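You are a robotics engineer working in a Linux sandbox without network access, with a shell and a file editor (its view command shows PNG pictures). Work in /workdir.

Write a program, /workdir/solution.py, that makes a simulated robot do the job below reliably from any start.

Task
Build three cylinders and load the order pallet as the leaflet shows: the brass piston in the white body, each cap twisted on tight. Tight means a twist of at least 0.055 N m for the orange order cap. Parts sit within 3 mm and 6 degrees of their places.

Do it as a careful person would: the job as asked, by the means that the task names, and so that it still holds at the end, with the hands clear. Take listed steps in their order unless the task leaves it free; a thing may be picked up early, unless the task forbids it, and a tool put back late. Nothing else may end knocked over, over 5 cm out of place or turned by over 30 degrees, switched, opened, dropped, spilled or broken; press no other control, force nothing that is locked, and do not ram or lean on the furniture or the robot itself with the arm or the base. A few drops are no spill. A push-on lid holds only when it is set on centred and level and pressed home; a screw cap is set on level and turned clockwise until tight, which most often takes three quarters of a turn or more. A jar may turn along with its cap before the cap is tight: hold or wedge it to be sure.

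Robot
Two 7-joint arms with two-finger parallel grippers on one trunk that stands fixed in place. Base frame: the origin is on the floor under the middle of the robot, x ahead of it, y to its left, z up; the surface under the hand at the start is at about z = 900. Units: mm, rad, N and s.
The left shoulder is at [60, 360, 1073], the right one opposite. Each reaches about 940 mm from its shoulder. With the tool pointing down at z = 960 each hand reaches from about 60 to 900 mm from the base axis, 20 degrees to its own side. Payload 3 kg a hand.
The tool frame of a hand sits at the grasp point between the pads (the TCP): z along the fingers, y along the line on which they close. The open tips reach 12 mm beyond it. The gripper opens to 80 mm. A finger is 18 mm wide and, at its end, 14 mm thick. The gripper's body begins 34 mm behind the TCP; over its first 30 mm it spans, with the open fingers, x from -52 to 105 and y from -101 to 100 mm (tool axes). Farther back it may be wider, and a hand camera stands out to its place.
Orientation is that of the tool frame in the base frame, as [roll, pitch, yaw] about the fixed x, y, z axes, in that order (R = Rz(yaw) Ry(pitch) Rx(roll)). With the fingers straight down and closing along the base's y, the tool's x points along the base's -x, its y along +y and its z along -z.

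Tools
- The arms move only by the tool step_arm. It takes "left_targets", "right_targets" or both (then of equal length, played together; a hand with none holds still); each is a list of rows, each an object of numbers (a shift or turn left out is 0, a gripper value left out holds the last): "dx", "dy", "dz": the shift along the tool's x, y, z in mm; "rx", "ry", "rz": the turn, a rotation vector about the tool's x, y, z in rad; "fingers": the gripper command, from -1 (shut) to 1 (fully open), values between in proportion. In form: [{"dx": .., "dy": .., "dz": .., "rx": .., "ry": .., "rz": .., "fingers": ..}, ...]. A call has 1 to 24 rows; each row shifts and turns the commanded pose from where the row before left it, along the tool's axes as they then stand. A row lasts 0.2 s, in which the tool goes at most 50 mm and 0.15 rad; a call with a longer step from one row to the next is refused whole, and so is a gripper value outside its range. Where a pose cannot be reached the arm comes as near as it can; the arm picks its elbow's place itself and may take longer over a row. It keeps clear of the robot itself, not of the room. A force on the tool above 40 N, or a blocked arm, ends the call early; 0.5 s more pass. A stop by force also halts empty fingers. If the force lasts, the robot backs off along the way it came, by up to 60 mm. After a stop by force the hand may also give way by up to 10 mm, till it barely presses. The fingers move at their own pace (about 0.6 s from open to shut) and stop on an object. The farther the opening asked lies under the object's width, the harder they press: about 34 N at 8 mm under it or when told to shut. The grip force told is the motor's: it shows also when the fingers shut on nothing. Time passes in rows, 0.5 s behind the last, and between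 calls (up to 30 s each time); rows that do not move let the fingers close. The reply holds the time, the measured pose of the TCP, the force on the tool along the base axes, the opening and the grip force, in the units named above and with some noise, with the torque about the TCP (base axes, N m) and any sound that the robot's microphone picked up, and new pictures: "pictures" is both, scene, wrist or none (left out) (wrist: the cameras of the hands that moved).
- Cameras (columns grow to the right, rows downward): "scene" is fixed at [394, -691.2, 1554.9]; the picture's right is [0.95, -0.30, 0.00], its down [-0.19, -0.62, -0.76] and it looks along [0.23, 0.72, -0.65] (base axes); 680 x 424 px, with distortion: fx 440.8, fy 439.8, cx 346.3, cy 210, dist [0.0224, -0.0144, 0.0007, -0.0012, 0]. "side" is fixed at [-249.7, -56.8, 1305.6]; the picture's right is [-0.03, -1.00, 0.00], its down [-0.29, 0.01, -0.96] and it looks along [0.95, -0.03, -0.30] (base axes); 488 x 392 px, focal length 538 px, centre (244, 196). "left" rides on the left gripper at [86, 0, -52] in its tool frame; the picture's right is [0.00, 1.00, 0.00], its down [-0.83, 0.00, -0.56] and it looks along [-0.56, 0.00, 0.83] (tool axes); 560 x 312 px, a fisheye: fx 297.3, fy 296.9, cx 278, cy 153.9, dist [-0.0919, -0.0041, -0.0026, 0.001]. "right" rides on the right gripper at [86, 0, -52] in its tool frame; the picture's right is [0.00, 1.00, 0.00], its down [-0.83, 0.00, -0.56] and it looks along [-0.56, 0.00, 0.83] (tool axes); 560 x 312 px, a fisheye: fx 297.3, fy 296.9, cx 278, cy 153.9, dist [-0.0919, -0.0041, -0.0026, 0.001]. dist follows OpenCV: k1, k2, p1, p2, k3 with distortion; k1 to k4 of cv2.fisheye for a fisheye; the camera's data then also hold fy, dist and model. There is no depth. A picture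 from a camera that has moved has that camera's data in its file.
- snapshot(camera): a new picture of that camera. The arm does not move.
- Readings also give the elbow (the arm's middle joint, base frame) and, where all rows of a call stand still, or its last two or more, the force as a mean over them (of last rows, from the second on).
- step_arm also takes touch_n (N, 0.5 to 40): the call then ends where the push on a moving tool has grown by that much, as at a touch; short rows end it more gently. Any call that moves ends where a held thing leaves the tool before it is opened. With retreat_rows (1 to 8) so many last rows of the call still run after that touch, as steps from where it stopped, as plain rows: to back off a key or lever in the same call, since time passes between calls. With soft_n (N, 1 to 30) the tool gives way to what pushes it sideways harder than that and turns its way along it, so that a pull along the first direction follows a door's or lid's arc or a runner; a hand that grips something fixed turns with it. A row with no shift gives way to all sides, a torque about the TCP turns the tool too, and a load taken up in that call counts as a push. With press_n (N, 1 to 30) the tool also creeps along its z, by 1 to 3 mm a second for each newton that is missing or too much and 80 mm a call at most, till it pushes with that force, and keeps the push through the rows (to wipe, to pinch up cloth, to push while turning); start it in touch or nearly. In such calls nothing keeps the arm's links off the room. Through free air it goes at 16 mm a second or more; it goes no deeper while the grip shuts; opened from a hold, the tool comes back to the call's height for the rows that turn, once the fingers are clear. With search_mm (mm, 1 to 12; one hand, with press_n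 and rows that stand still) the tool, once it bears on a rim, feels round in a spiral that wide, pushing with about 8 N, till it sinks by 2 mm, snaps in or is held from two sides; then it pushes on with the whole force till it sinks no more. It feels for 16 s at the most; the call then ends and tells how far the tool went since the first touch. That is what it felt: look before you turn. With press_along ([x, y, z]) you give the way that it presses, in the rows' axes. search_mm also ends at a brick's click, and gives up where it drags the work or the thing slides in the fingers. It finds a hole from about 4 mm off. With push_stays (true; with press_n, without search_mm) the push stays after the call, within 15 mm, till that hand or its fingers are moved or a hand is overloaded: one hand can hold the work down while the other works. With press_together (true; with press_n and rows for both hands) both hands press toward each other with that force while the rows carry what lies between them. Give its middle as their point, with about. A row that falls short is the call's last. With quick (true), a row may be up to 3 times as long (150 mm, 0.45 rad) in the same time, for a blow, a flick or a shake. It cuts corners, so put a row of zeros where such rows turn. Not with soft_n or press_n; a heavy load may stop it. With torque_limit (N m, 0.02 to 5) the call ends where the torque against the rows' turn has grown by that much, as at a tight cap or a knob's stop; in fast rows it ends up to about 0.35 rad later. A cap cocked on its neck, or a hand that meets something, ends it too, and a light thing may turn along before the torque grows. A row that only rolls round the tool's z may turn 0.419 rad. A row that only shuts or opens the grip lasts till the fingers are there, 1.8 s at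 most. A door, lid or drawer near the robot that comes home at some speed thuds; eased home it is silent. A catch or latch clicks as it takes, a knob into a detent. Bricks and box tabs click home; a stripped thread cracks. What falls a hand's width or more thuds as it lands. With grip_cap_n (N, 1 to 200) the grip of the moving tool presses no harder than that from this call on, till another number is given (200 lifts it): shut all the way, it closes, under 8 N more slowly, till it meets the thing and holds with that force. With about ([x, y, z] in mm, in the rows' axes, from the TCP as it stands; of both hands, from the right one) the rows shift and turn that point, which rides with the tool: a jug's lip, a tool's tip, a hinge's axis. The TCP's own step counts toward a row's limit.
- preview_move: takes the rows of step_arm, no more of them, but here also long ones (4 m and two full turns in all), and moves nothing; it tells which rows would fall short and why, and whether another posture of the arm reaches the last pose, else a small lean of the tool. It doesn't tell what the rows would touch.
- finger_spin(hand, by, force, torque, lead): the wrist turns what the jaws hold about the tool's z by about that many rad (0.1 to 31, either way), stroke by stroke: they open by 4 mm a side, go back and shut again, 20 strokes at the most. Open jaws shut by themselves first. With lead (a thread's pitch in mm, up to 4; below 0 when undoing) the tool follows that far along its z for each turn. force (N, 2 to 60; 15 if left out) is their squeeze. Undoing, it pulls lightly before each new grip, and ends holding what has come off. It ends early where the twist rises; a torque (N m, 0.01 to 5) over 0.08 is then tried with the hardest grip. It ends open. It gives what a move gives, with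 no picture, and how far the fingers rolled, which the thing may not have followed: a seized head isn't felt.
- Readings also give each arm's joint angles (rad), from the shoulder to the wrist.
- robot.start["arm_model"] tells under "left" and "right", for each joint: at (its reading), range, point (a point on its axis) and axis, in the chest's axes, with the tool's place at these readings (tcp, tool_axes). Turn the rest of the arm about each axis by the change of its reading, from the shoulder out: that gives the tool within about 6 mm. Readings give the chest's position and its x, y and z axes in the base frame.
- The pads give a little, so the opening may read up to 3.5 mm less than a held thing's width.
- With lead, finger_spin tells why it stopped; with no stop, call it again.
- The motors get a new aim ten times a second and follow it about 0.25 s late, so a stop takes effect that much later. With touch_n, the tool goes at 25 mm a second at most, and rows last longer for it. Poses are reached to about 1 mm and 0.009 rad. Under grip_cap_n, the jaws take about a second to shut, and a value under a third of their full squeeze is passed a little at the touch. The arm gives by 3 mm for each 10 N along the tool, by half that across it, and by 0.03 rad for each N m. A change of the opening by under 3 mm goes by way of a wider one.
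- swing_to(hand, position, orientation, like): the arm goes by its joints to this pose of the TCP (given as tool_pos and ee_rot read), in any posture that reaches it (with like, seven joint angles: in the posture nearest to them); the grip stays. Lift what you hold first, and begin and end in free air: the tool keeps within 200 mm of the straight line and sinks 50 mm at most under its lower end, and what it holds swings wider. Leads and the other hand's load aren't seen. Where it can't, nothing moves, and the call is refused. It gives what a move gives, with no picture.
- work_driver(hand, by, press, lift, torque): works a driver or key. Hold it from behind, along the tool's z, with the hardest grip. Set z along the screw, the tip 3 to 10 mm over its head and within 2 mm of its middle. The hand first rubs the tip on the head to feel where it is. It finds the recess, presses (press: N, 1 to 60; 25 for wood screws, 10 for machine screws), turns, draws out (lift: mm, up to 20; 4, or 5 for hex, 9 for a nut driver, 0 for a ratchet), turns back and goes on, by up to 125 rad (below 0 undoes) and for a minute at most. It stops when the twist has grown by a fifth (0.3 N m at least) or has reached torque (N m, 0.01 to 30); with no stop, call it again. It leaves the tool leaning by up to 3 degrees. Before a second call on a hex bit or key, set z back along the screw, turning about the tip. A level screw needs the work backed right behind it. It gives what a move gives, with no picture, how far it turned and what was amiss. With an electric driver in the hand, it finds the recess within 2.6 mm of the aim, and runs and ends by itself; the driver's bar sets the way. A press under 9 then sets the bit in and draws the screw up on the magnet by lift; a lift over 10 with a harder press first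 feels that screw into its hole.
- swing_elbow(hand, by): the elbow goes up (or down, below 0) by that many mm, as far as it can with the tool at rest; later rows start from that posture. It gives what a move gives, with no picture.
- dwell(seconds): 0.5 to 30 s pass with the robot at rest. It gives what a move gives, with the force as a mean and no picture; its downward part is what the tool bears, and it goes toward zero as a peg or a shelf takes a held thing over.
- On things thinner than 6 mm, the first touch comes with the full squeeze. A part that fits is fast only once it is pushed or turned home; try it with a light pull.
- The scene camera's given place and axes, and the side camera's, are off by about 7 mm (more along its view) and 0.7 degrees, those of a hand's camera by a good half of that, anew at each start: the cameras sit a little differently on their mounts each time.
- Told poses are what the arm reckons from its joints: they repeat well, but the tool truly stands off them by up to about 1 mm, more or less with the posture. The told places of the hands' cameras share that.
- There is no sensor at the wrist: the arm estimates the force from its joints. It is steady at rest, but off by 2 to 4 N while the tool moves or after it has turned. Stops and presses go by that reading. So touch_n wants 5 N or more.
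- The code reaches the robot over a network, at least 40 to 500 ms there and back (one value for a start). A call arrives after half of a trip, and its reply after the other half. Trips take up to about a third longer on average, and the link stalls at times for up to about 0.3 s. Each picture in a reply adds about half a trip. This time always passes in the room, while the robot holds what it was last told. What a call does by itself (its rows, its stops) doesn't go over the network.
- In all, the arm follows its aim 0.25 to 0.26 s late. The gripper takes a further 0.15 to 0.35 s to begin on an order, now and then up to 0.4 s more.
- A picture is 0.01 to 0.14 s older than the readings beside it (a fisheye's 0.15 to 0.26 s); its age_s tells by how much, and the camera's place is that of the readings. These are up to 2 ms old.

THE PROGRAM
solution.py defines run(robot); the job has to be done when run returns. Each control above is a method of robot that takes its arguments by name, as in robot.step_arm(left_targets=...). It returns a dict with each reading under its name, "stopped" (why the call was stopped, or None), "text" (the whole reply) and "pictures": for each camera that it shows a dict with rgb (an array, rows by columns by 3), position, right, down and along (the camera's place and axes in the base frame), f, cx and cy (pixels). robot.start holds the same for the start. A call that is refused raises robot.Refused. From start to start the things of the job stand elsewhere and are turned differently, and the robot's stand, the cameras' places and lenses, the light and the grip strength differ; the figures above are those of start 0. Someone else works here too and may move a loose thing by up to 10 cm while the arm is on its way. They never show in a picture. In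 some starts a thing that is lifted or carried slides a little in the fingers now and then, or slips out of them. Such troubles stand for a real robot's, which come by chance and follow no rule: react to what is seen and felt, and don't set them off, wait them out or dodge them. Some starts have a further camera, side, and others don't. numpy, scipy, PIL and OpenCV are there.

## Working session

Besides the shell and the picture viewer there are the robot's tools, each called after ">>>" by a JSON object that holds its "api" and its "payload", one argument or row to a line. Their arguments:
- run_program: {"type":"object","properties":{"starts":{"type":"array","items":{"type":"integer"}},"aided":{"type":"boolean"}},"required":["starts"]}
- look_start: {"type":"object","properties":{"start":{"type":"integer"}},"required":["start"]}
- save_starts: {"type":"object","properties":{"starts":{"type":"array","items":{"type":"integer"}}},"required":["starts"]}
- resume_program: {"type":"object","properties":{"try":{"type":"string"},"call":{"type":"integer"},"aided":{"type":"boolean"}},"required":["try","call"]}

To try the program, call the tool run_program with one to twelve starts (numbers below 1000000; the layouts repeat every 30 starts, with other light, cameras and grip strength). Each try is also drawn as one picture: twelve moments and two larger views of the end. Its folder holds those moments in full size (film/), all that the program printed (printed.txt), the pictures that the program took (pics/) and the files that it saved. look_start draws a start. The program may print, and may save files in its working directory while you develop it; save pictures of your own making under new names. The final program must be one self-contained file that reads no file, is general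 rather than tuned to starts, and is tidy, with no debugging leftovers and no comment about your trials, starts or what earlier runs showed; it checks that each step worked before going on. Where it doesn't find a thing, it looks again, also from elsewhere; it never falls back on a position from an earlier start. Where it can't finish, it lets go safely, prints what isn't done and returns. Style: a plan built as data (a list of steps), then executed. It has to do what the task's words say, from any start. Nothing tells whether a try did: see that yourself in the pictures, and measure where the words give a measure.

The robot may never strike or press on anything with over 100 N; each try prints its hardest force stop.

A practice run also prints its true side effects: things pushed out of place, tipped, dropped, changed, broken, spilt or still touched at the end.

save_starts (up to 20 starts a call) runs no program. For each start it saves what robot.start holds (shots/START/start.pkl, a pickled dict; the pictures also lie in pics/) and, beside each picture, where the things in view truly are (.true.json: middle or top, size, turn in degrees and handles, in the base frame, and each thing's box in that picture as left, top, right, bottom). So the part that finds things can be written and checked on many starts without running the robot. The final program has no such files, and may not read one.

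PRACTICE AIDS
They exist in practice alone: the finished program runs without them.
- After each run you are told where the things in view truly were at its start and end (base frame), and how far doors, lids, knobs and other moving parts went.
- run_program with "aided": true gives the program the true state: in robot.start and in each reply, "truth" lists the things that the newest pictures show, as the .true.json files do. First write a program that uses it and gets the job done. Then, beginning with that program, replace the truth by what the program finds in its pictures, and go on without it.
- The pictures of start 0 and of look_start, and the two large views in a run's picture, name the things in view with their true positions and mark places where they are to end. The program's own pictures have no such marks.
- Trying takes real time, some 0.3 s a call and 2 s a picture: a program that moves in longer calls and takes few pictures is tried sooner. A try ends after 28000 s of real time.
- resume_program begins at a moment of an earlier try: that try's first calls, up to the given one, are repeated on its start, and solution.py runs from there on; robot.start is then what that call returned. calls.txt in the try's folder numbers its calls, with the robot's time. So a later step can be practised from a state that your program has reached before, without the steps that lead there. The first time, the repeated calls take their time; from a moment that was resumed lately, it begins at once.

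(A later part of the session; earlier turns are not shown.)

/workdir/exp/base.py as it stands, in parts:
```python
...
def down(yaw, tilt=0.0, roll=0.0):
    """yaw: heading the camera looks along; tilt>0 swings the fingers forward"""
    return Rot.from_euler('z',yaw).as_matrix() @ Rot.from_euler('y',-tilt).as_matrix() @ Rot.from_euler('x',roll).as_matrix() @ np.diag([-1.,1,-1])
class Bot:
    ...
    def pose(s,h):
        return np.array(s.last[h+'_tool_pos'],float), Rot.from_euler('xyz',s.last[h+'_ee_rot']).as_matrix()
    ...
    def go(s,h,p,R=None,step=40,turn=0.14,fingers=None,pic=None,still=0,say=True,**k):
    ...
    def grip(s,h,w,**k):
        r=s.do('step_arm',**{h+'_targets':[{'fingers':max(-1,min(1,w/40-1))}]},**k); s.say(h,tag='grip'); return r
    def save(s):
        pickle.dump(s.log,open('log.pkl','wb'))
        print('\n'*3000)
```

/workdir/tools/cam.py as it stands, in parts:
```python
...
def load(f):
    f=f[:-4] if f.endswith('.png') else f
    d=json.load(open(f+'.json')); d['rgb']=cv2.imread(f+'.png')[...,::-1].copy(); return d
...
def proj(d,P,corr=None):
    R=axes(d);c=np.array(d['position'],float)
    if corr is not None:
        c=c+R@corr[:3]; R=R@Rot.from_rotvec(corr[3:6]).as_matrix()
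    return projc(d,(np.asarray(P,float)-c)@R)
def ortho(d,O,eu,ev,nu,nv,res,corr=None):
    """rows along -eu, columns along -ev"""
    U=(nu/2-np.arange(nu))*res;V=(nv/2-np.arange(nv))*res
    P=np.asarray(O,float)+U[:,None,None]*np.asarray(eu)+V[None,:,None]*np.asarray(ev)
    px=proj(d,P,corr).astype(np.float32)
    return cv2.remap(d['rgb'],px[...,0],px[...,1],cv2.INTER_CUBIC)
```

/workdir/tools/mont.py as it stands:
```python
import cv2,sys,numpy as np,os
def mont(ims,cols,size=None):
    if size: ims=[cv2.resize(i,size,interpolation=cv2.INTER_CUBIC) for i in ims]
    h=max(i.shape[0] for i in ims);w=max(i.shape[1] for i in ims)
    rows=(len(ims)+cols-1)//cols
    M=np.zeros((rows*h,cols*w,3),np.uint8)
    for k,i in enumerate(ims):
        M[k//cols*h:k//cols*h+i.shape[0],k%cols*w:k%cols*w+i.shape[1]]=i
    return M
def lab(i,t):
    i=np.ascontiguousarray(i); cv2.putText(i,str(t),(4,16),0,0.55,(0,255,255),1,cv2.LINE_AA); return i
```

```bash
cd /workdir
cat > /tmp/ba.py <<'E'
import sys,glob;sys.path.insert(0,'tools')
from cam import *; from mont import *
from scipy.optimize import least_squares
from scipy.ndimage import gaussian_filter1d
run=sys.argv[1]
views=[]
for f in sorted(glob.glob(run+'/pics/0[1-9]*t.png')):
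    d=load(f); d['hand']=0 if 'right' in f else 1; d['name']=f[-13:-4]; d['f32']=d['rgb'].astype(np.float32); views.append(d)
G0=dict(pu=34,pv=58.7,pr=20.9,hu=57,hv=85,g0=30,g1=50,gl=22.5,gr=-22.5,w0=-53,w1=-39.5,wl=25,wr=-29,cr=2.5,ou=0,ov=0)
keys=list(G0)
def model(g):
    P=[];N=[];K=[]
    def circ(u,v,r,n,kind):
        t=np.arange(n)*2*np.pi/n;d=np.stack([np.cos(t),np.sin(t)],1);P.append([u,v]+r*d);N.append(d);K.extend([kind]*n)
    def seg(a,b,n,nr,kind):
        t=np.linspace(.12,.88,n)[:,None];P.append(np.array(a)*(1-t)+np.array(b)*t);N.append(np.tile(nr,(n,1)));K.extend([kind]*n)
    def rect(u0,u1,v0,v1,kind,n=10):
        seg((u0,v0),(u0,v1),2*n,(-1,0),kind);seg((u1,v0),(u1,v1),2*n,(1,0),kind);seg((u0,v0),(u1,v0),n,(0,-1),kind);seg((u0,v1),(u1,v1),n,(0,1),kind)
    for su in(1,-1):
        for sv in(1,-1): circ(su*g['pu'],sv*g['pv'],g['pr'],48,0)
    rect(g['g0'],g['g1'],g['gr'],g['gl'],1);rect(g['w0'],g['w1'],g['wr'],g['wl'],2)
    circ(g['ou'],g['ov'],g['cr'],12,3)
    rect(-g['hu'],g['hu'],-g['hv'],g['hv'],4)
    return np.vstack(P),np.vstack(N).astype(float),np.array(K)
def world(x,P,h,vec=False):
    c,s=np.cos(x[3]),np.sin(x[3]);Q=np.stack([c*P[:,0]-s*P[:,1],s*P[:,0]+c*P[:,1],0*P[:,0]],1)
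    return Q if vec else Q+x[:3]+(x[16:19] if h else 0)
x=np.r_[618,-30,940.5,-np.pi/4,np.zeros(15),[G0[k] for k in keys]]
def meas(x,L):
    P,N,K=model(dict(zip(keys,x[19:])));out=[]
    for d in views:
        h=d['hand'];co=x[4+6*h:10+6*h];W=world(x,P,h);Nw=world(x,N,h,True)
        px=proj(d,W,co);T=proj(d,W+np.cross([0,0,1],Nw)*.1,co)-px;n=np.stack([T[:,1],-T[:,0]],1);n/=np.linalg.norm(n,axis=1)[:,None]
        n*=np.sign(((proj(d,W+Nw*.1,co)-px)*n).sum(1))[:,None]
        s=np.arange(-L-2,L+2.01,.25);S=(px[:,None]+s[None,:,None]*n[:,None]).astype(np.float32)
        c=cv2.remap(d['f32'],S[...,0],S[...,1],cv2.INTER_CUBIC)
        lum=c.mean(2);f=np.where((K==1)[:,None],c[...,0]+c[...,2]-c[...,1],np.where((K==2)[:,None],-lum,lum))
        g=gaussian_filter1d(f,2.5,axis=1,order=1)*4; g[K==4]=np.abs(g[K==4]);g[:,:8]=0;g[:,-8:]=0
        i=g.argmax(1).clip(1,len(s)-2);r=np.arange(len(i));a,b,cc=g[r,i-1],g[r,i],g[r,i+1]
        off=s[i]+.25*(a-cc)/(2*(a-2*b+cc)-1e-9)
        ok=(b>2)&(abs(off)<L-.3)&(px[:,0]>L+20)&(px[:,0]<540-L)&(px[:,1]>L+2)&(px[:,1]<310-L)&~((px[:,1]>225)&(abs(abs(px[:,0]-278)-160)<60))
        out.append((ok,px+n*off[:,None],n))
    return out
def res(x,M,free):
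    P,N,K=model(dict(zip(keys,x[19:])))
    return [((proj(d,world(x,P,d['hand']),x[4+6*d['hand']:10+6*d['hand']])-q)*n).sum(1)[ok] for d,(ok,q,n) in zip(views,M)]
x[4:7]=[-4,0,0]
best=None
for h in (0,1):
    b=[]
    for dx in np.arange(-6,6.1,2):
        for dy in np.arange(-6,6.1,2):
            y=x.copy();y[4+6*h:6+6*h]=dx,dy;vs=views;views=[d for d in vs if d['hand']==h][:6:2];M=meas(y,4);b.append((sum((abs(r)<2).sum() for r in res(y,M,0)),dx,dy));views=vs
    print(max(b));x[4+6*h:6+6*h]=max(b)[1:]
for L,free in((8,16),(5,19),(3,len(x)),(2,len(x)),(2,len(x))):
    M=meas(x,L)
    def F(y): return np.concatenate(res(np.r_[y,x[free:]],M,0))
    r=least_squares(F,x[:free],loss='cauchy',f_scale=.3*L/2,x_scale='jac',max_nfev=15);x[:free]=r.x
    print(L,np.median(abs(r.fun)),len(r.fun))
print(x[:3],np.degrees(x[3]),'\nright',x[4:7],np.degrees(x[7:10]),'\nleft',x[10:13],np.degrees(x[13:16]),x[16:19]);print({k:round(float(v),2) for k,v in zip(keys,x[19:])})
P,N,K=model(dict(zip(keys,x[19:])))
for d,(ok,q,n),r0 in zip(views,M,res(x,M,0)):
    co=x[4+6*d['hand']:10+6*d['hand']]
    def F(y):
        xx=x.copy();xx[:4]+=y*[1,1,1,.001];return ((proj(d,world(xx,P,d['hand']),co)-q)*n).sum(1)[ok]
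    r=least_squares(F,np.zeros(4),loss='cauchy',f_scale=.3)
    print(d['name'],'%.2f %.2f'%(np.median(abs(r0)),np.median(abs(r.fun))),r.x,[round(float(np.median(r.fun[K[ok]==k])),2) for k in range(5) if (K[ok]==k).any()])
np.save('/tmp/x.npy',x)
E
time python3 /tmp/ba.py runs/006_start0
```

```text
(np.int64(823), np.float64(4.0), np.float64(2.0))
(np.int64(581), np.float64(-4.0), np.float64(0.0))
8 0.8190518117704965 10173
5 0.5302075438224331 10153
3 0.4759928698428849 10412
2 0.24115244011349007 10115
2 0.24335084429293002 10565
[619.18 -29.22 941.96] -44.80495657289434 
right [3.56 2.77 5.06] [-0.11  0.42  0.05] 
left [-3.02 -2.24 -1.12] [ 0.02 -0.01 -0.15] [-2.53  0.53 -2.26]
{'pu': 32.9, 'pv': 57.34, 'pr': 20.45, 'hu': 54.62, 'hv': 82.63, 'g0': 30.13, 'g1': 50.05, 'gl': 21.93, 'gr': -22.0, 'w0': -51.42, 'w1': -38.36, 'wl': 24.05, 'wr': -28.09, 'cr': 2.34, 'ou': 0.05, 'ov': -0.08}
013_right 0.19 0.19 [-0.04  0.09  0.12  0.15] [0.14, 0.07, -0.1, 0.29, -0.36]
015_right 0.21 0.13 [-0.05  0.03 -0.15  0.37] [0.05, -0.03, -0.04, -0.03, -0.26]
016_right 0.22 0.16 [-0.14  0.13  0.12 -1.42] [0.11, 0.12, -0.11, 0.22, -0.3]
017_right 0.31 0.13 [ 0.02 -0.05  0.39 -0.7 ] [0.06, 0.06, -0.09, -0.04, -0.22]
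018_right 0.20 0.18 [-0.08 -0.11  0.   -0.83] [0.13, 0.09, -0.14, 0.18, 0.02]
020_right 0.31 0.16 [-0.2  -0.06  0.48 -1.09] [0.08, 0.07, -0.05, -0.08, 0.07]
021_right 0.42 0.22 [ 0.3  -0.07  0.56  1.61] [0.13, 0.15, -0.15, 0.33, -0.16]
022_right 0.23 0.23 [-0.07 -0.11  0.14 -0.18] [0.08, 0.06, -0.13, -0.01, 0.03]
023_right 0.26 0.16 [-0.02 -0.29 -0.18  1.71] [0.08, 0.11, -0.07, 0.25, -0.3]
025_right 0.33 0.15 [ 0.06 -0.44 -0.51  0.81] [0.07, 0.03, -0.09, 0.01, -0.18]
026_right 0.28 0.17 [-0.08  0.   -0.37 -0.59] [0.14, 0.05, -0.08, 0.25, -0.24]
027_right 0.26 0.21 [ 0.24 -0.4  -0.36 -0.1 ] [0.16, 0.07, -0.15, 0.17, -0.21]
028_right 0.17 0.16 [-0.11 -0.02  0.05  0.52] [0.08, 0.04, -0.05, 0.24, -0.46]
030_right 0.21 0.16 [ 0.13 -0.05 -0.29 -0.38] [0.12, 0.08, -0.08, 0.17, -0.19]
031_right 0.27 0.19 [ 0.22  0.04 -0.12  0.88] [0.14, 0.1, -0.1, 0.36, -0.05]
/077_left 0.18 0.15 [-0.02 -0.18 -0.09 -0.21] [-0.07, -0.1, 0.15, -0.1, 0.15]
/078_left 0.42 0.19 [-0.29 -0.36 -0.   -0.12] [-0.19, -0.09, 0.11, -0.44, 0.07]
/079_left 0.24 0.11 [ 0.03 -0.06  0.34 -1.35] [-0.1, -0.07, 0.0, -0.28, 0.03]
/081_left 0.22 0.15 [-0.01  0.08  0.21  0.04] [-0.15, -0.16, 0.02, -0.45, 0.08]
/082_left 0.19 0.18 [-0.01 -0.08  0.02 -0.99] [-0.04, -0.03, -0.1, -0.11, 0.15]
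/083_left 0.26 0.19 [-0.09  0.1   0.14 -0.29] [-0.13, -0.09, 0.02, -0.47, 0.17]
/084_left 0.18 0.13 [ 0.04  0.03 -0.22  1.42] [-0.05, -0.09, 0.05, -0.06, -0.01]
/086_left 0.30 0.15 [ 0.02 -0.04 -0.37  0.38] [-0.12, -0.17, 0.04, -0.35, 0.16]
/087_left 0.29 0.14 [ 0.23 -0.11 -0.27  2.29] [-0.07, -0.05, 0.08, -0.07, 0.14]
/088_left 0.23 0.17 [-0.08 -0.16 -0.04  0.52] [-0.1, -0.11, 0.1, -0.44, 0.23]
/089_left 0.29 0.12 [-0.02 -0.02  0.41 -1.34] [-0.09, -0.07, 0.03, -0.06, 0.11]
/091_left 0.21 0.20 [ 0.07 -0.08 -0.03 -1.17] [-0.08, -0.13, 0.04, -0.09, 0.16]
/092_left 0.23 0.15 [-0.17  0.26  0.35 -1.37] [-0.08, -0.1, 0.07, -0.11, -0.1]
/093_left 0.19 0.15 [-0.16 -0.06  0.   -1.12] [-0.11, -0.05, 0.06, -0.13, 0.13]
/094_left 0.34 0.17 [-0.14  0.21 -0.1   0.86] [-0.08, -0.08, -0.0, -0.24, 0.15]
real	0m9.784s
user	0m13.151s
sys	0m0.491s
```

```bash
cd /workdir
cat > exp/e4.py <<'E'
def run(robot):
    b=Bot(robot)
    P=np.array([618.,-30,0]); a=math.radians(-45)
    u=np.array([math.cos(a),math.sin(a),0]);v=np.array([-u[1],u[0],0]);z=np.array([0,0,1.])
    W=lambda U,V,Z:P+u*U+v*V+z*Z
    h='left'
    b.go('right',[400,-350,1200],down(0))
    # straight-down close looks
    for c in ([764,73,929],[865,160,922],[810,203,925],[738,132,922]):
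        y=math.radians(-20); f=np.array([math.cos(y),math.sin(y),0]); c=np.array(c,float)
        b.go(h,c+[0,0,90]-f*60,down(y,0.0),pic='wrist',still=2)
        b.go(h,c+[0,0,40]-f*0,down(y,0.3),pic='wrist',still=2)
        b.go(h,c+[0,0,25]+f*40,down(y,0.0),pic='wrist',still=2)
        b.go(h,c+[0,0,90]-f*60,down(y,0.0))
    b.go(h,[450,330,1230],down(0))
    h='right'
    for c in ([447,-150,912],[523,-280,921],[433,-243,918],[557,-362,921]):
        y=math.radians(-45); f=np.array([math.cos(y),math.sin(y),0]); c=np.array(c,float)
        b.go(h,c+[0,0,90],down(y,0.0))
        b.go(h,c+[0,0,30]-f*10,down(y,0.35),pic='wrist',still=2)
        b.go(h,c+[0,0,25]+f*40,down(y,0.0),pic='wrist',still=2)
        b.go(h,c+[0,0,90],down(y,0.0))
    b.save()
E
cat exp/base.py exp/e4.py > solution.py
```

```text
(no output)
```

>>> {"api": "run_program", "payload": {
  "starts": [0],
  "aided": true
}}

```text
start 0: the program ran to its end; ended at 53 s after 34 calls; force stops 0; side effects: none; picture: runs/008_start0/film.png
truly, at the start (base frame, mm): green order body middle [764.0, 73.0, 916.0], turned 47.0 degrees; red order piston middle [512.0, -4.0, 910.0], turned -92.0 degrees; black order spring middle [433.0, -243.0, 911.0], turned -142.0 degrees; white order body middle [865.0, 160.0, 911.0], turned 42.0 degrees; brass order piston middle [557.0, -362.0, 910.0], turned 174.0 degrees; black order spring middle [472.0, -273.0, 911.0], turned 51.0 degrees; blue order body middle [810.0, 203.0, 912.0], turned -99.0 degrees; red order piston middle [523.0, -280.0, 910.0], turned 92.0 degrees; black order spring middle [549.0, -175.0, 911.0], turned -14.0 degrees; data carrier middle [738.0, 132.0, 913.0], turned -135.0 degrees; orange order cap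 middle [647.0, -137.0, 904.0], turned -141.0 degrees; orange order cap middle [447.0, -150.0, 908.0], turned 45.0 degrees; orange order cap middle [400.0, -197.0, 908.0], turned 45.0 degrees; order parts tray middle [479.0, -183.0, 904.0], turned -135.0 degrees; order pallet middle [618.0, -30.0, 920.0], turned 135.0 degrees; order leaflet middle [794.0, -192.0, 1033.0], turned -135.0 degrees
truly, at the end (base frame, mm): green order body middle [764.0, 73.0, 916.0], turned 47.0 degrees; red order piston middle [512.0, -4.0, 910.0], turned -92.0 degrees; black order spring middle [433.0, -243.0, 911.0], turned -142.0 degrees; white order body middle [865.0, 160.0, 911.0], turned 42.0 degrees; brass order piston middle [557.0, -362.0, 910.0], turned 174.0 degrees; black order spring middle [472.0, -273.0, 911.0], turned 51.0 degrees; blue order body middle [841.0, 264.0, 912.0], turned -98.0 degrees; red order piston middle [523.0, -280.0, 910.0], turned 92.0 degrees; black order spring middle [549.0, -175.0, 911.0], turned -14.0 degrees; data carrier middle [738.0, 132.0, 913.0], turned -135.0 degrees; orange order cap middle [647.0, -137.0, 904.0], turned -141.0 degrees; orange order cap middle [447.0, -150.0, 908.0], turned 45.0 degrees; orange order cap middle [400.0, -197.0, 908.0], turned 45.0 degrees; order body tray middle [744.0, 82.0, 904.0], turned -135.0 degrees; order parts tray middle [479.0, -183.0, 904.0], turned -135.0 degrees; hex key set middle [739.0, -74.0, 914.0], turned -135.0 degrees
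```

```bash
cd /workdir; grep -v "^$" runs/008*/printed.txt | cut -c1-90 | awk 'NR%4==0'; python3 -c "
import sys,glob;sys.path.insert(0,'tools')
from mont import *
fs=sorted(glob.glob('runs/008_start0/pics/*t.png'))[2:]
ims=[lab(cv2.imread(f)[::-1,::-1][:,130:430],f[-13:]) for f in fs]
cv2.imwrite('/tmp/b.png',mont(ims,7))"
```

```text
 t=8.1 left [801.5  59.3 953.7] err [-0.09 -0.02 -0.3 ] [-0.001, -0.003, 0.003] F [0.9, 2.
 t=16.5 left [876.8 156.2 956.1] err [-25.79   9.88   9.1 ] [-0.065, -0.19, 0.002] F [0.4,
 t=23.0 left [845.8 190.3 950.2] err [-1.79  0.98  0.2 ] [-0.002, -0.007, 0.005] F [0.5, 2
 t=26.5 left [829.9 188.9 962.3] err [54.31 70.58 15.3 ] [0.002, 0.009, 0.005] F [0.7, 1.4
 t=31.8 right [ 440.5 -143.2  941.1] err [ 0.57 -0.27 -0.9 ] [0.003, -0.002, 0.001] F [0.1
 t=37.3 right [ 516.7 -272.8  950.6] err [ 0.77  0.13 -0.4 ] [-0.002, -0.004, 0.005] F [0.
 t=42.8 right [ 425.6 -235.7  948.4] err [-0.33  0.23  0.4 ] [-0.001, 0.008, -0.002] F [1.
 t=50.0 right [ 550.8 -356.1  951. ] err [ 0.87 -1.17  0.  ] [-0.006, 0.005, 0.002] F [-2.
```

View /tmp/b.png

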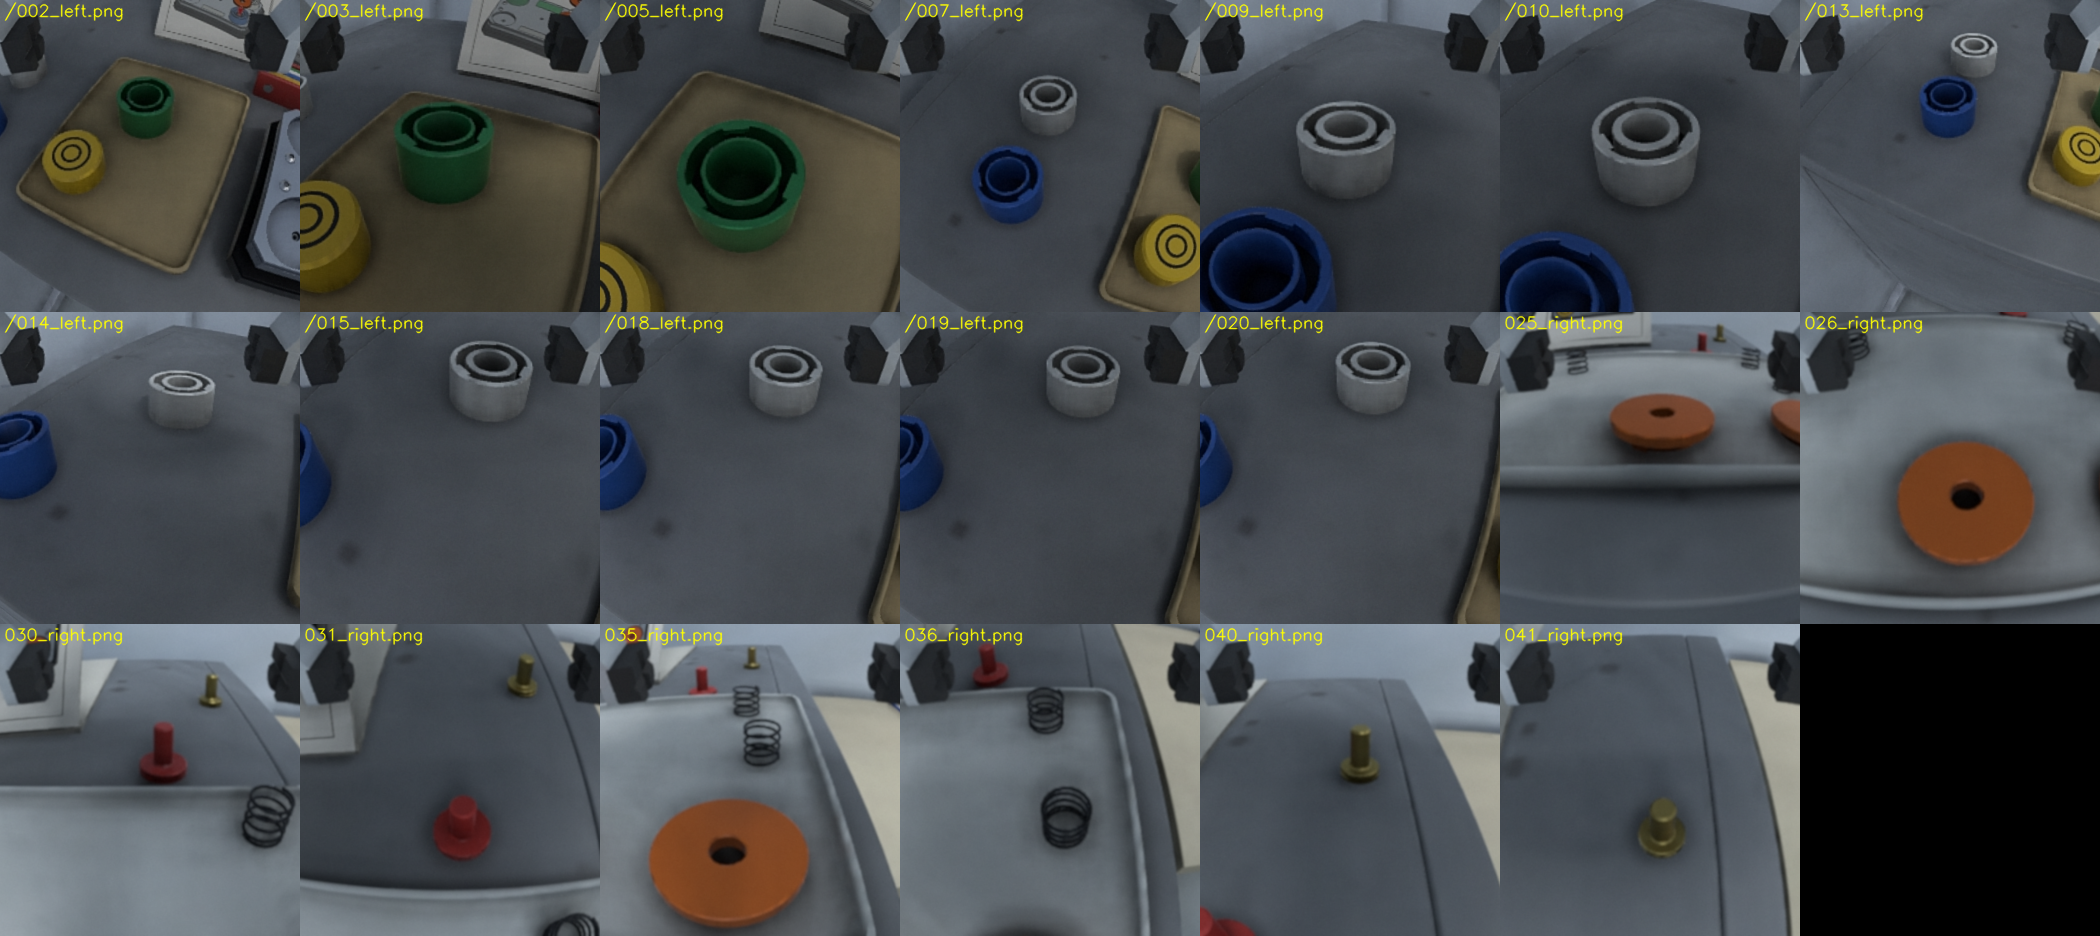

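```bash
cd /workdir; python3 - <<'E'
import pickle
L=pickle.load(open('runs/008_start0/log.pkl','rb'))
for n,k,r in L[5:17]:
    print(r['clock'],len(k.get('left_targets',[])),r['left_tool_pos'],r['left_joint angles'],[l for l in r['text'].split('\n') if not l.startswith(('left_','right_','chest','clock'))])
E
python3 - <<'E'
import sys;sys.path.insert(0,'tools')
from cam import *; from mont import *
x=np.load('/tmp/x.npy')
ims=[]
def o(n,c,h,res=0.08,N=600):
    d=load(f'runs/008_start0/pics/{n}'); co=x[4+6*h:10+6*h]
    im=ortho(d,c,[1,0,0],[0,1,0],N,N,res,co)[...,::-1]
    im=np.clip(im*(255/np.percentile(im,99.5)),0,255).astype(np.uint8).copy()
    for k in range(-24,25,2):
        p=int(N/2+k/res); cv2.line(im,(p,N//2-4-4*(k%10==0)),(p,N//2+4),(0,255,255)); cv2.line(im,(N//2-4-4*(k%10==0),p),(N//2+4,p),(0,255,255))
    ims.append(im)
o('005_left',[762.5,74,928],1);o('010_left',[863.5,161,921.5],1);o('026_right',[448,-149.5,913],0)
cv2.imwrite('/tmp/a.png',mont(ims,3))
# side elevations
ims=[]
def s(n,c,h,res=0.08,N=500):
    d=load(f'runs/008_start0/pics/{n}'); co=x[4+6*h:10+6*h]
    r=np.array(d['right']);r[2]=0
    im=ortho(d,c,[0,0,1],r,N,N,res,co)[...,::-1]
    im=np.clip(im*(255/np.percentile(im,99.5)),0,255).astype(np.uint8).copy()
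    for k in range(-24,25,2):
        p=int(N/2+k/res); cv2.line(im,(p,N//2-4-4*(k%10==0)),(p,N//2+4),(0,255,255)); cv2.line(im,(10,p),(18+6*(k%10==0),p),(0,255,255))
    ims.append(im)
s('025_right',[448,-149.5,909],0,0.1);s('030_right',[524,-279.5,911],0);s('035_right',[434,-242.5,912],0);s('040_right',[558,-361.5,911],0)
cv2.imwrite('/tmp/b.png',mont(ims,4))
E
```

```text
12.8 6 [808.4, 181.4, 1012.9] [0.138, 0.838, 0.173, 0.962, -0.126, 1.354, -0.065] ["left joints allow a turn about the tool's z of: [3.665, -2.269]"]
14.4 5 [865.1, 160.2, 962.5] [0.131, 0.902, 0.178, 1.073, -0.131, 0.876, -0.058] ["left joints allow a turn about the tool's z of: [3.84, -2.269]"]
16.5 5 [876.8, 156.2, 956.1] [0.208, 1.293, 0.164, 0.337, -0.143, 1.316, -0.089] ['left hand out of reach, approached as far as the arm can: row 2 (row 2: the arm is stretched; short by 15.0 mm and 0.087 rad)', "left joints allow a turn about the tool's z of: [3.665, -2.094]"]
18.0 3 [808.8, 180.0, 1012.2] [0.166, 0.841, 0.126, 0.953, -0.093, 1.356, -0.079] ["left joints allow a turn about the tool's z of: [3.665, -2.269]"]
19.5 4 [753.3, 224.4, 1015.6] [0.098, 0.548, 0.127, 1.438, -0.079, 1.164, -0.113] ["left joints allow a turn about the tool's z of: [3.84, -2.269]"]
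21.1 5 [810.6, 202.4, 964.4] [0.084, 0.649, 0.145, 1.501, -0.051, 0.703, -0.129] ["left joints allow a turn about the tool's z of: [3.84, -2.618]"]
23.0 5 [845.8, 190.3, 950.2] [0.185, 1.194, 0.096, 0.478, -0.089, 1.464, -0.115] ["left joints allow a turn about the tool's z of: [0.0, 0.0]"]
24.1 3 [832.4, 195.5, 962.7] [0.208, 1.372, 0.019, 0.112, -0.019, 1.656, -0.134] ['left hand out of reach, approached as far as the arm can: row 1 (row 1: joint 4 at its end (1 is at the shoulder); short by 19.0 mm and 0.0 rad)', "left joints allow a turn about the tool's z of: [3.491, -2.094]"]
24.9 7 [831.4, 194.7, 963.6] [0.209, 1.375, 0.019, 0.103, -0.019, 1.662, -0.133] ['left hand out of reach, approached as far as the arm can: row 1 (row 1: joint 4 at its end (1 is at the shoulder); short by 31.0 mm and 0.0 rad)', "left joints allow a turn about the tool's z of: [3.491, -2.094]"]
25.7 5 [831.2, 193.4, 963.6] [0.211, 1.377, 0.019, 0.103, -0.019, 1.662, -0.131] ['left hand out of reach, approached as far as the arm can: row 1 (row 1: joint 4 at its end (1 is at the shoulder); short by 37.0 mm and 0.105 rad)', "left joints allow a turn about the tool's z of: [3.491, -2.094]"]
26.5 5 [829.9, 188.9, 962.3] [0.218, 1.363, 0.019, 0.126, -0.021, 1.66, -0.124] ['left hand out of reach, approached as far as the arm can: row 1 (row 1: joint 4 at its end (1 is at the shoulder); short by 27.0 mm and 0.0 rad)', "left joints allow a turn about the tool's z of: [3.491, -2.094]"]
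27.3 5 [828.6, 188.1, 963.3] [0.218, 1.372, 0.019, 0.11, -0.019, 1.669, -0.122] ['left hand out of reach, approached as far as the arm can: row 1 (row 1: joint 4 at its end (1 is at the shoulder); short by 31.0 mm and 0.0 rad)', "left joints allow a turn about the tool's z of: [3.491, -2.094]"]
```

View /tmp/a.png

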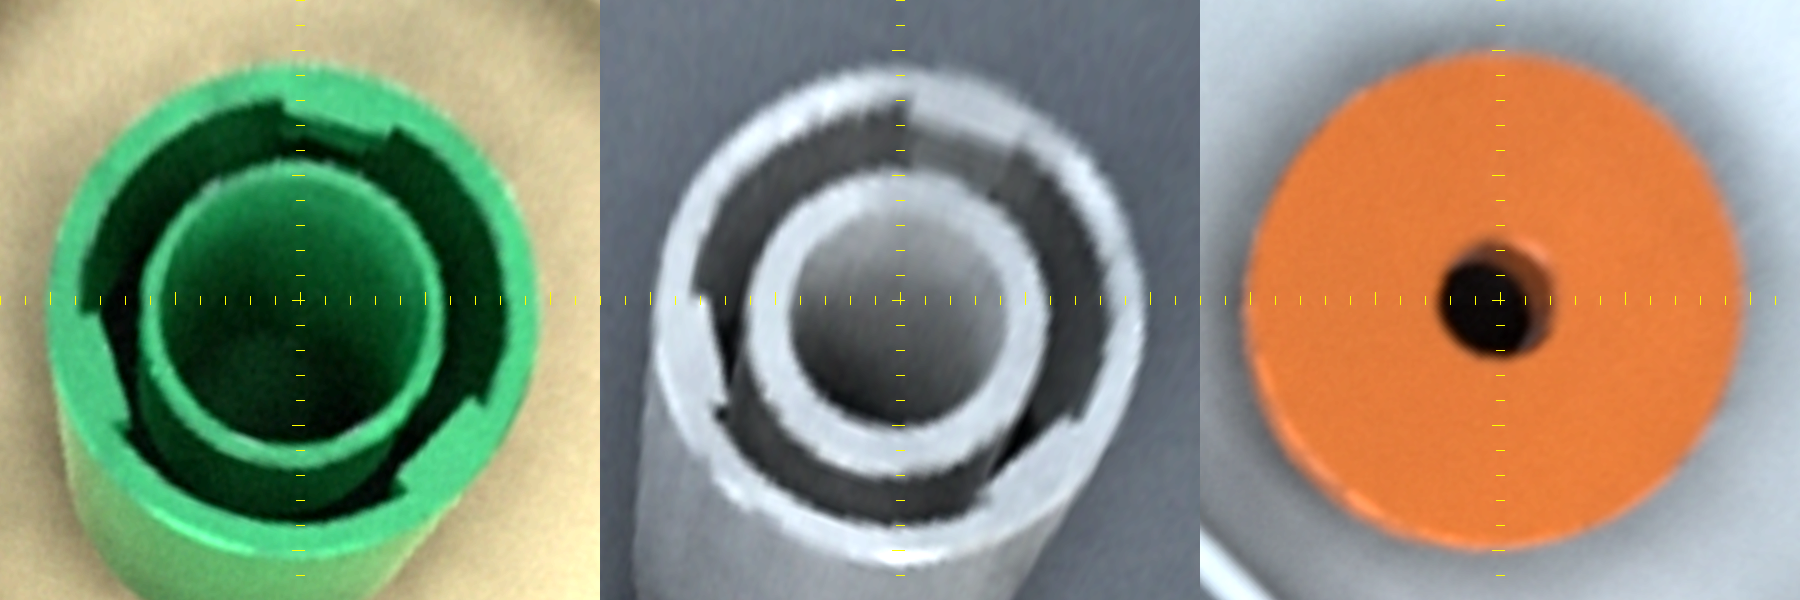

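View /tmp/b.png

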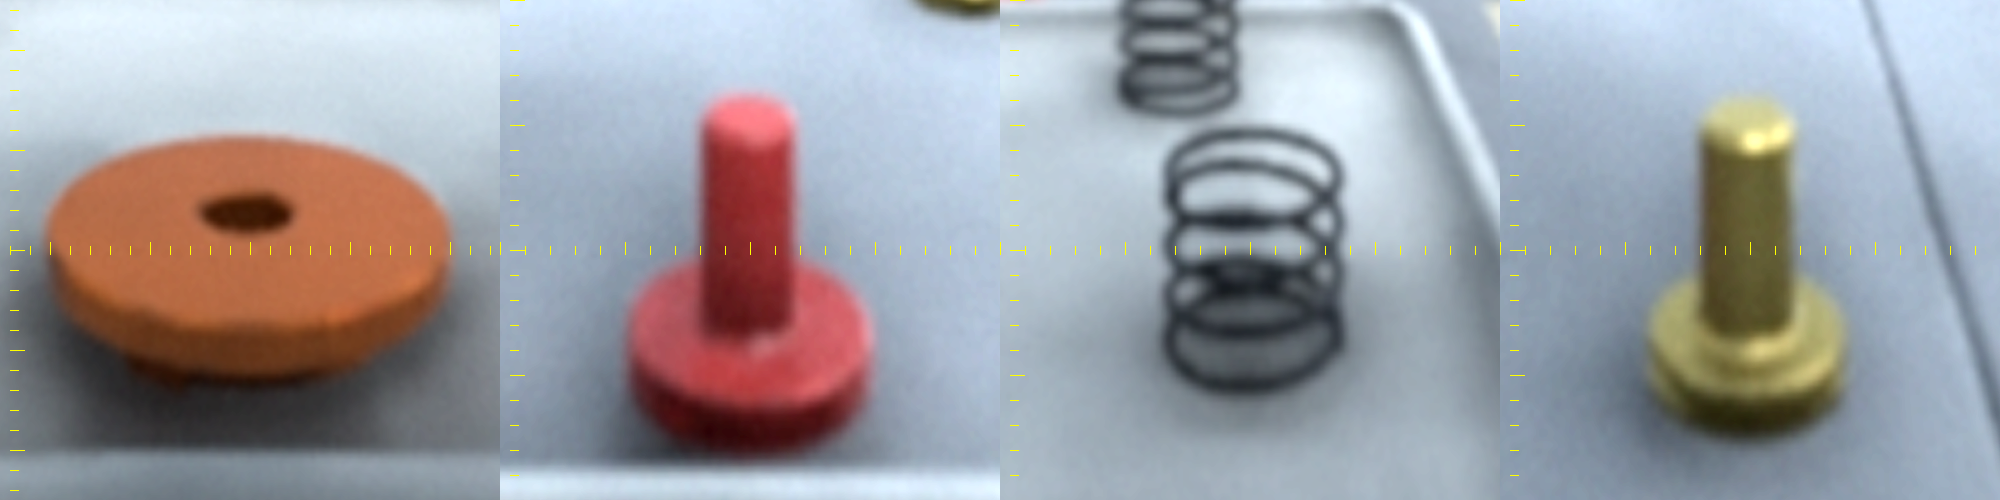

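```bash
cd /workdir
cat > exp/base2.py <<'E'
class Bot2(Bot):
    def __init__(s,robot):
        super().__init__(robot); s.cmd={h:list(Bot.pose(s,h)) for h in('left','right')}; s.var={h:1. for h in s.cmd}
    def meas(s,h): return Bot.pose(s,h)
    def pose(s,h): return s.cmd[h][0].copy(),s.cmd[h][1].copy()
    def do(s,name,**k):
        r=super().do(name,**k)
        if 'left_tool_pos' not in r: return r
        extra=[l for l in r['text'].split('\n') if not l.startswith(('left_','right_','chest','clock','left joints','right joints','pictures'))]
        if extra: print('   >>',name,extra)
        for h in s.cmd:
            rows=k.get(h+'_targets')
            if rows is None and k.get('hand')!=h: continue
            q,Q=s.meas(h)
            if rows is None or r['stopped'] or 'out of reach' in r['text'] or 'press_n' in k:
                s.cmd[h]=[q,Q]; s.var[h]=2.; continue
            p,R=s.cmd[h]
            for row in rows:
                p=p+R@np.array([row.get(a,0) for a in('dx','dy','dz')]);R=R@Rot.from_rotvec([row.get(a,0) for a in('rx','ry','rz')]).as_matrix()
            if np.linalg.norm(p-s.cmd[h][0])>3 and np.linalg.norm(r[h+'_contact_force'])<6:
                g=s.var[h]/(s.var[h]+1); s.var[h]=s.var[h]*(1-g)+0.02
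                p=p+g*(q-p); R=R@Rot.from_rotvec(g*Rot.from_matrix(R.T@Q).as_rotvec()).as_matrix()
            s.cmd[h]=[p,R]
        return r
    def say(s,h,p=None,R=None,tag=''):
        q,Q=s.meas(h); L=s.last
        print(tag,f"#{len(s.log)} t={L['clock']:.1f}",h[0],q,'' if p is None else np.round(q-p,1),'yaw %.3f'%math.atan2(-Q[1,0],-Q[0,0]),'F',L[h+'_contact_force'],'T',L[h+'_ft_torque'],'w',L[h+'_gripper_width'],'g',L[h+'_grip_force'])
    def truth(s,*names):
        T=s.last.get('truth',[]); T=T['things'] if isinstance(T,dict) else T
        for t in T:
            if any(n in t['name'] for n in names) and np.hypot(t['centre'][0]-s.last[s.h+'_tool_pos'][0],t['centre'][1]-s.last[s.h+'_tool_pos'][1])<30: print('     T',{k:v for k,v in t.items() if k not in('size','box')})
E
cat > exp/e5.py <<'E'
def run(robot):
    b=Bot2(robot)
    a=math.radians(-44.9)
    u=np.array([math.cos(a),math.sin(a),0]);v=np.array([-u[1],u[0],0]);z=np.array([0,0,1.])
    PAL={'right':np.array([619.18,-29.22,941.96]),'left':np.array([616.65,-28.7,939.7])}
    OFF={h:PAL[h]-[618,-30,940.7] for h in PAL}
    def pick(h,c,tip,w,R):
        b.h=h;c=np.array([c[0],c[1],tip+12.])+OFF[h]
        b.go(h,[c[0],c[1],1010],R,fingers=w/40-1,say=False); b.go(h,c+30*z,R,say=False); b.go(h,c,R,step=15,pic='wrist',still=1); b.grip(h,0,pictures='wrist'); b.go(h,[c[0],c[1],1010],R,pic='wrist',still=1); b.truth('order','data')
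    def place(h,U,V,tip,w,R):
        c=PAL[h]+u*U+v*V; c[2]=tip+12+OFF[h][2]
        b.go(h,[c[0],c[1],1010],R,say=False); b.go(h,c+20*z,R,pic='wrist',still=1); b.go(h,c,R,step=2,touch_n=6,pic='wrist'); b.truth('order','data')
        if w: b.grip(h,w); b.go(h,c+30*z,R,pic='wrist',still=1); b.truth('order','data'); b.go(h,[c[0],c[1],1010],R,say=False)
    b.go('right',[400,-350,1200],down(0))
    R=down(a)
    pick('left',[764,73],904+12,56,R); place('left',-32.9,-57.35,934.5+12-1.5,50,R)
    b.go('left',[450,330,1200],down(0))
    pick('right',[523,-280],900+14,30,R); place('right',-32.9,-57.35,960.5,14,R)
    pick('right',[549,-175],904+8,30,R); place('right',-32.9,-57.35,960.5,22,R)
    pick('right',[447,-150],904+4.5,56,R); place('right',-32.9,-57.35,958,0,R)
    b.save()
E
cat exp/base.py exp/base2.py exp/e5.py > solution.py
```

```text
(no output)
```

>>> {"api": "run_program", "payload": {
  "starts": [0],
  "aided": true
}}

```text
start 0: the program ran to its end; ended at 62 s after 43 calls; force stops 0; side effects: po cap1 is still touched; picture: runs/009_start0/film.png
truly, at the start (base frame, mm): green order body middle [764.0, 73.0, 916.0], turned 47.0 degrees; red order piston middle [512.0, -4.0, 910.0], turned -92.0 degrees; black order spring middle [433.0, -243.0, 911.0], turned -142.0 degrees; white order body middle [865.0, 160.0, 911.0], turned 42.0 degrees; brass order piston middle [557.0, -362.0, 910.0], turned 174.0 degrees; black order spring middle [472.0, -273.0, 911.0], turned 51.0 degrees; blue order body middle [810.0, 203.0, 912.0], turned -99.0 degrees; red order piston middle [523.0, -280.0, 910.0], turned 92.0 degrees; black order spring middle [549.0, -175.0, 911.0], turned -14.0 degrees; data carrier middle [738.0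, 132.0, 913.0], turned -135.0 degrees; orange order cap middle [647.0, -137.0, 904.0], turned -141.0 degrees; orange order cap middle [447.0, -150.0, 908.0], turned 45.0 degrees; orange order cap middle [400.0, -197.0, 908.0], turned 45.0 degrees; order parts tray middle [479.0, -183.0, 904.0], turned -135.0 degrees; order pallet middle [618.0, -30.0, 920.0], turned 135.0 degrees; order leaflet middle [794.0, -192.0, 1033.0], turned -135.0 degrees
truly, at the end (base frame, mm): green order body middle [554.0, -47.0, 947.0], turned 47.0 degrees; red order piston middle [512.0, -4.0, 910.0], turned -92.0 degrees; black order spring middle [433.0, -243.0, 911.0], turned -142.0 degrees; white order body middle [865.0, 160.0, 911.0], turned 42.0 degrees; brass order piston middle [557.0, -362.0, 910.0], turned 174.0 degrees; black order spring middle [472.0, -273.0, 911.0], turned 51.0 degrees; blue order body middle [810.0, 203.0, 912.0], turned -99.0 degrees; red order piston middle [554.0, -47.0, 948.0], turned 95.0 degrees; black order spring middle [555.0, -46.0, 949.0], turned -14.0 degrees; data carrier middle [738.0, 132.0, 913.0], turned -135.0 degrees; orange order cap middle [647.0, -137.0, 904.0], turned -141.0 degrees; orange order cap middle [555.0, -46.0, 963.0], turned 45.0 degrees; orange order cap middle [400.0, -197.0, 908.0], turned 45.0 degrees; order pallet middle [618.0, -30.0, 920.0], turned 135.0 degrees; order parts tray middle [479.0, -183.0, 904.0], turned -135.0 degrees; hex key set middle [739.0, -74.0, 914.0], turned -135.0 degrees
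```

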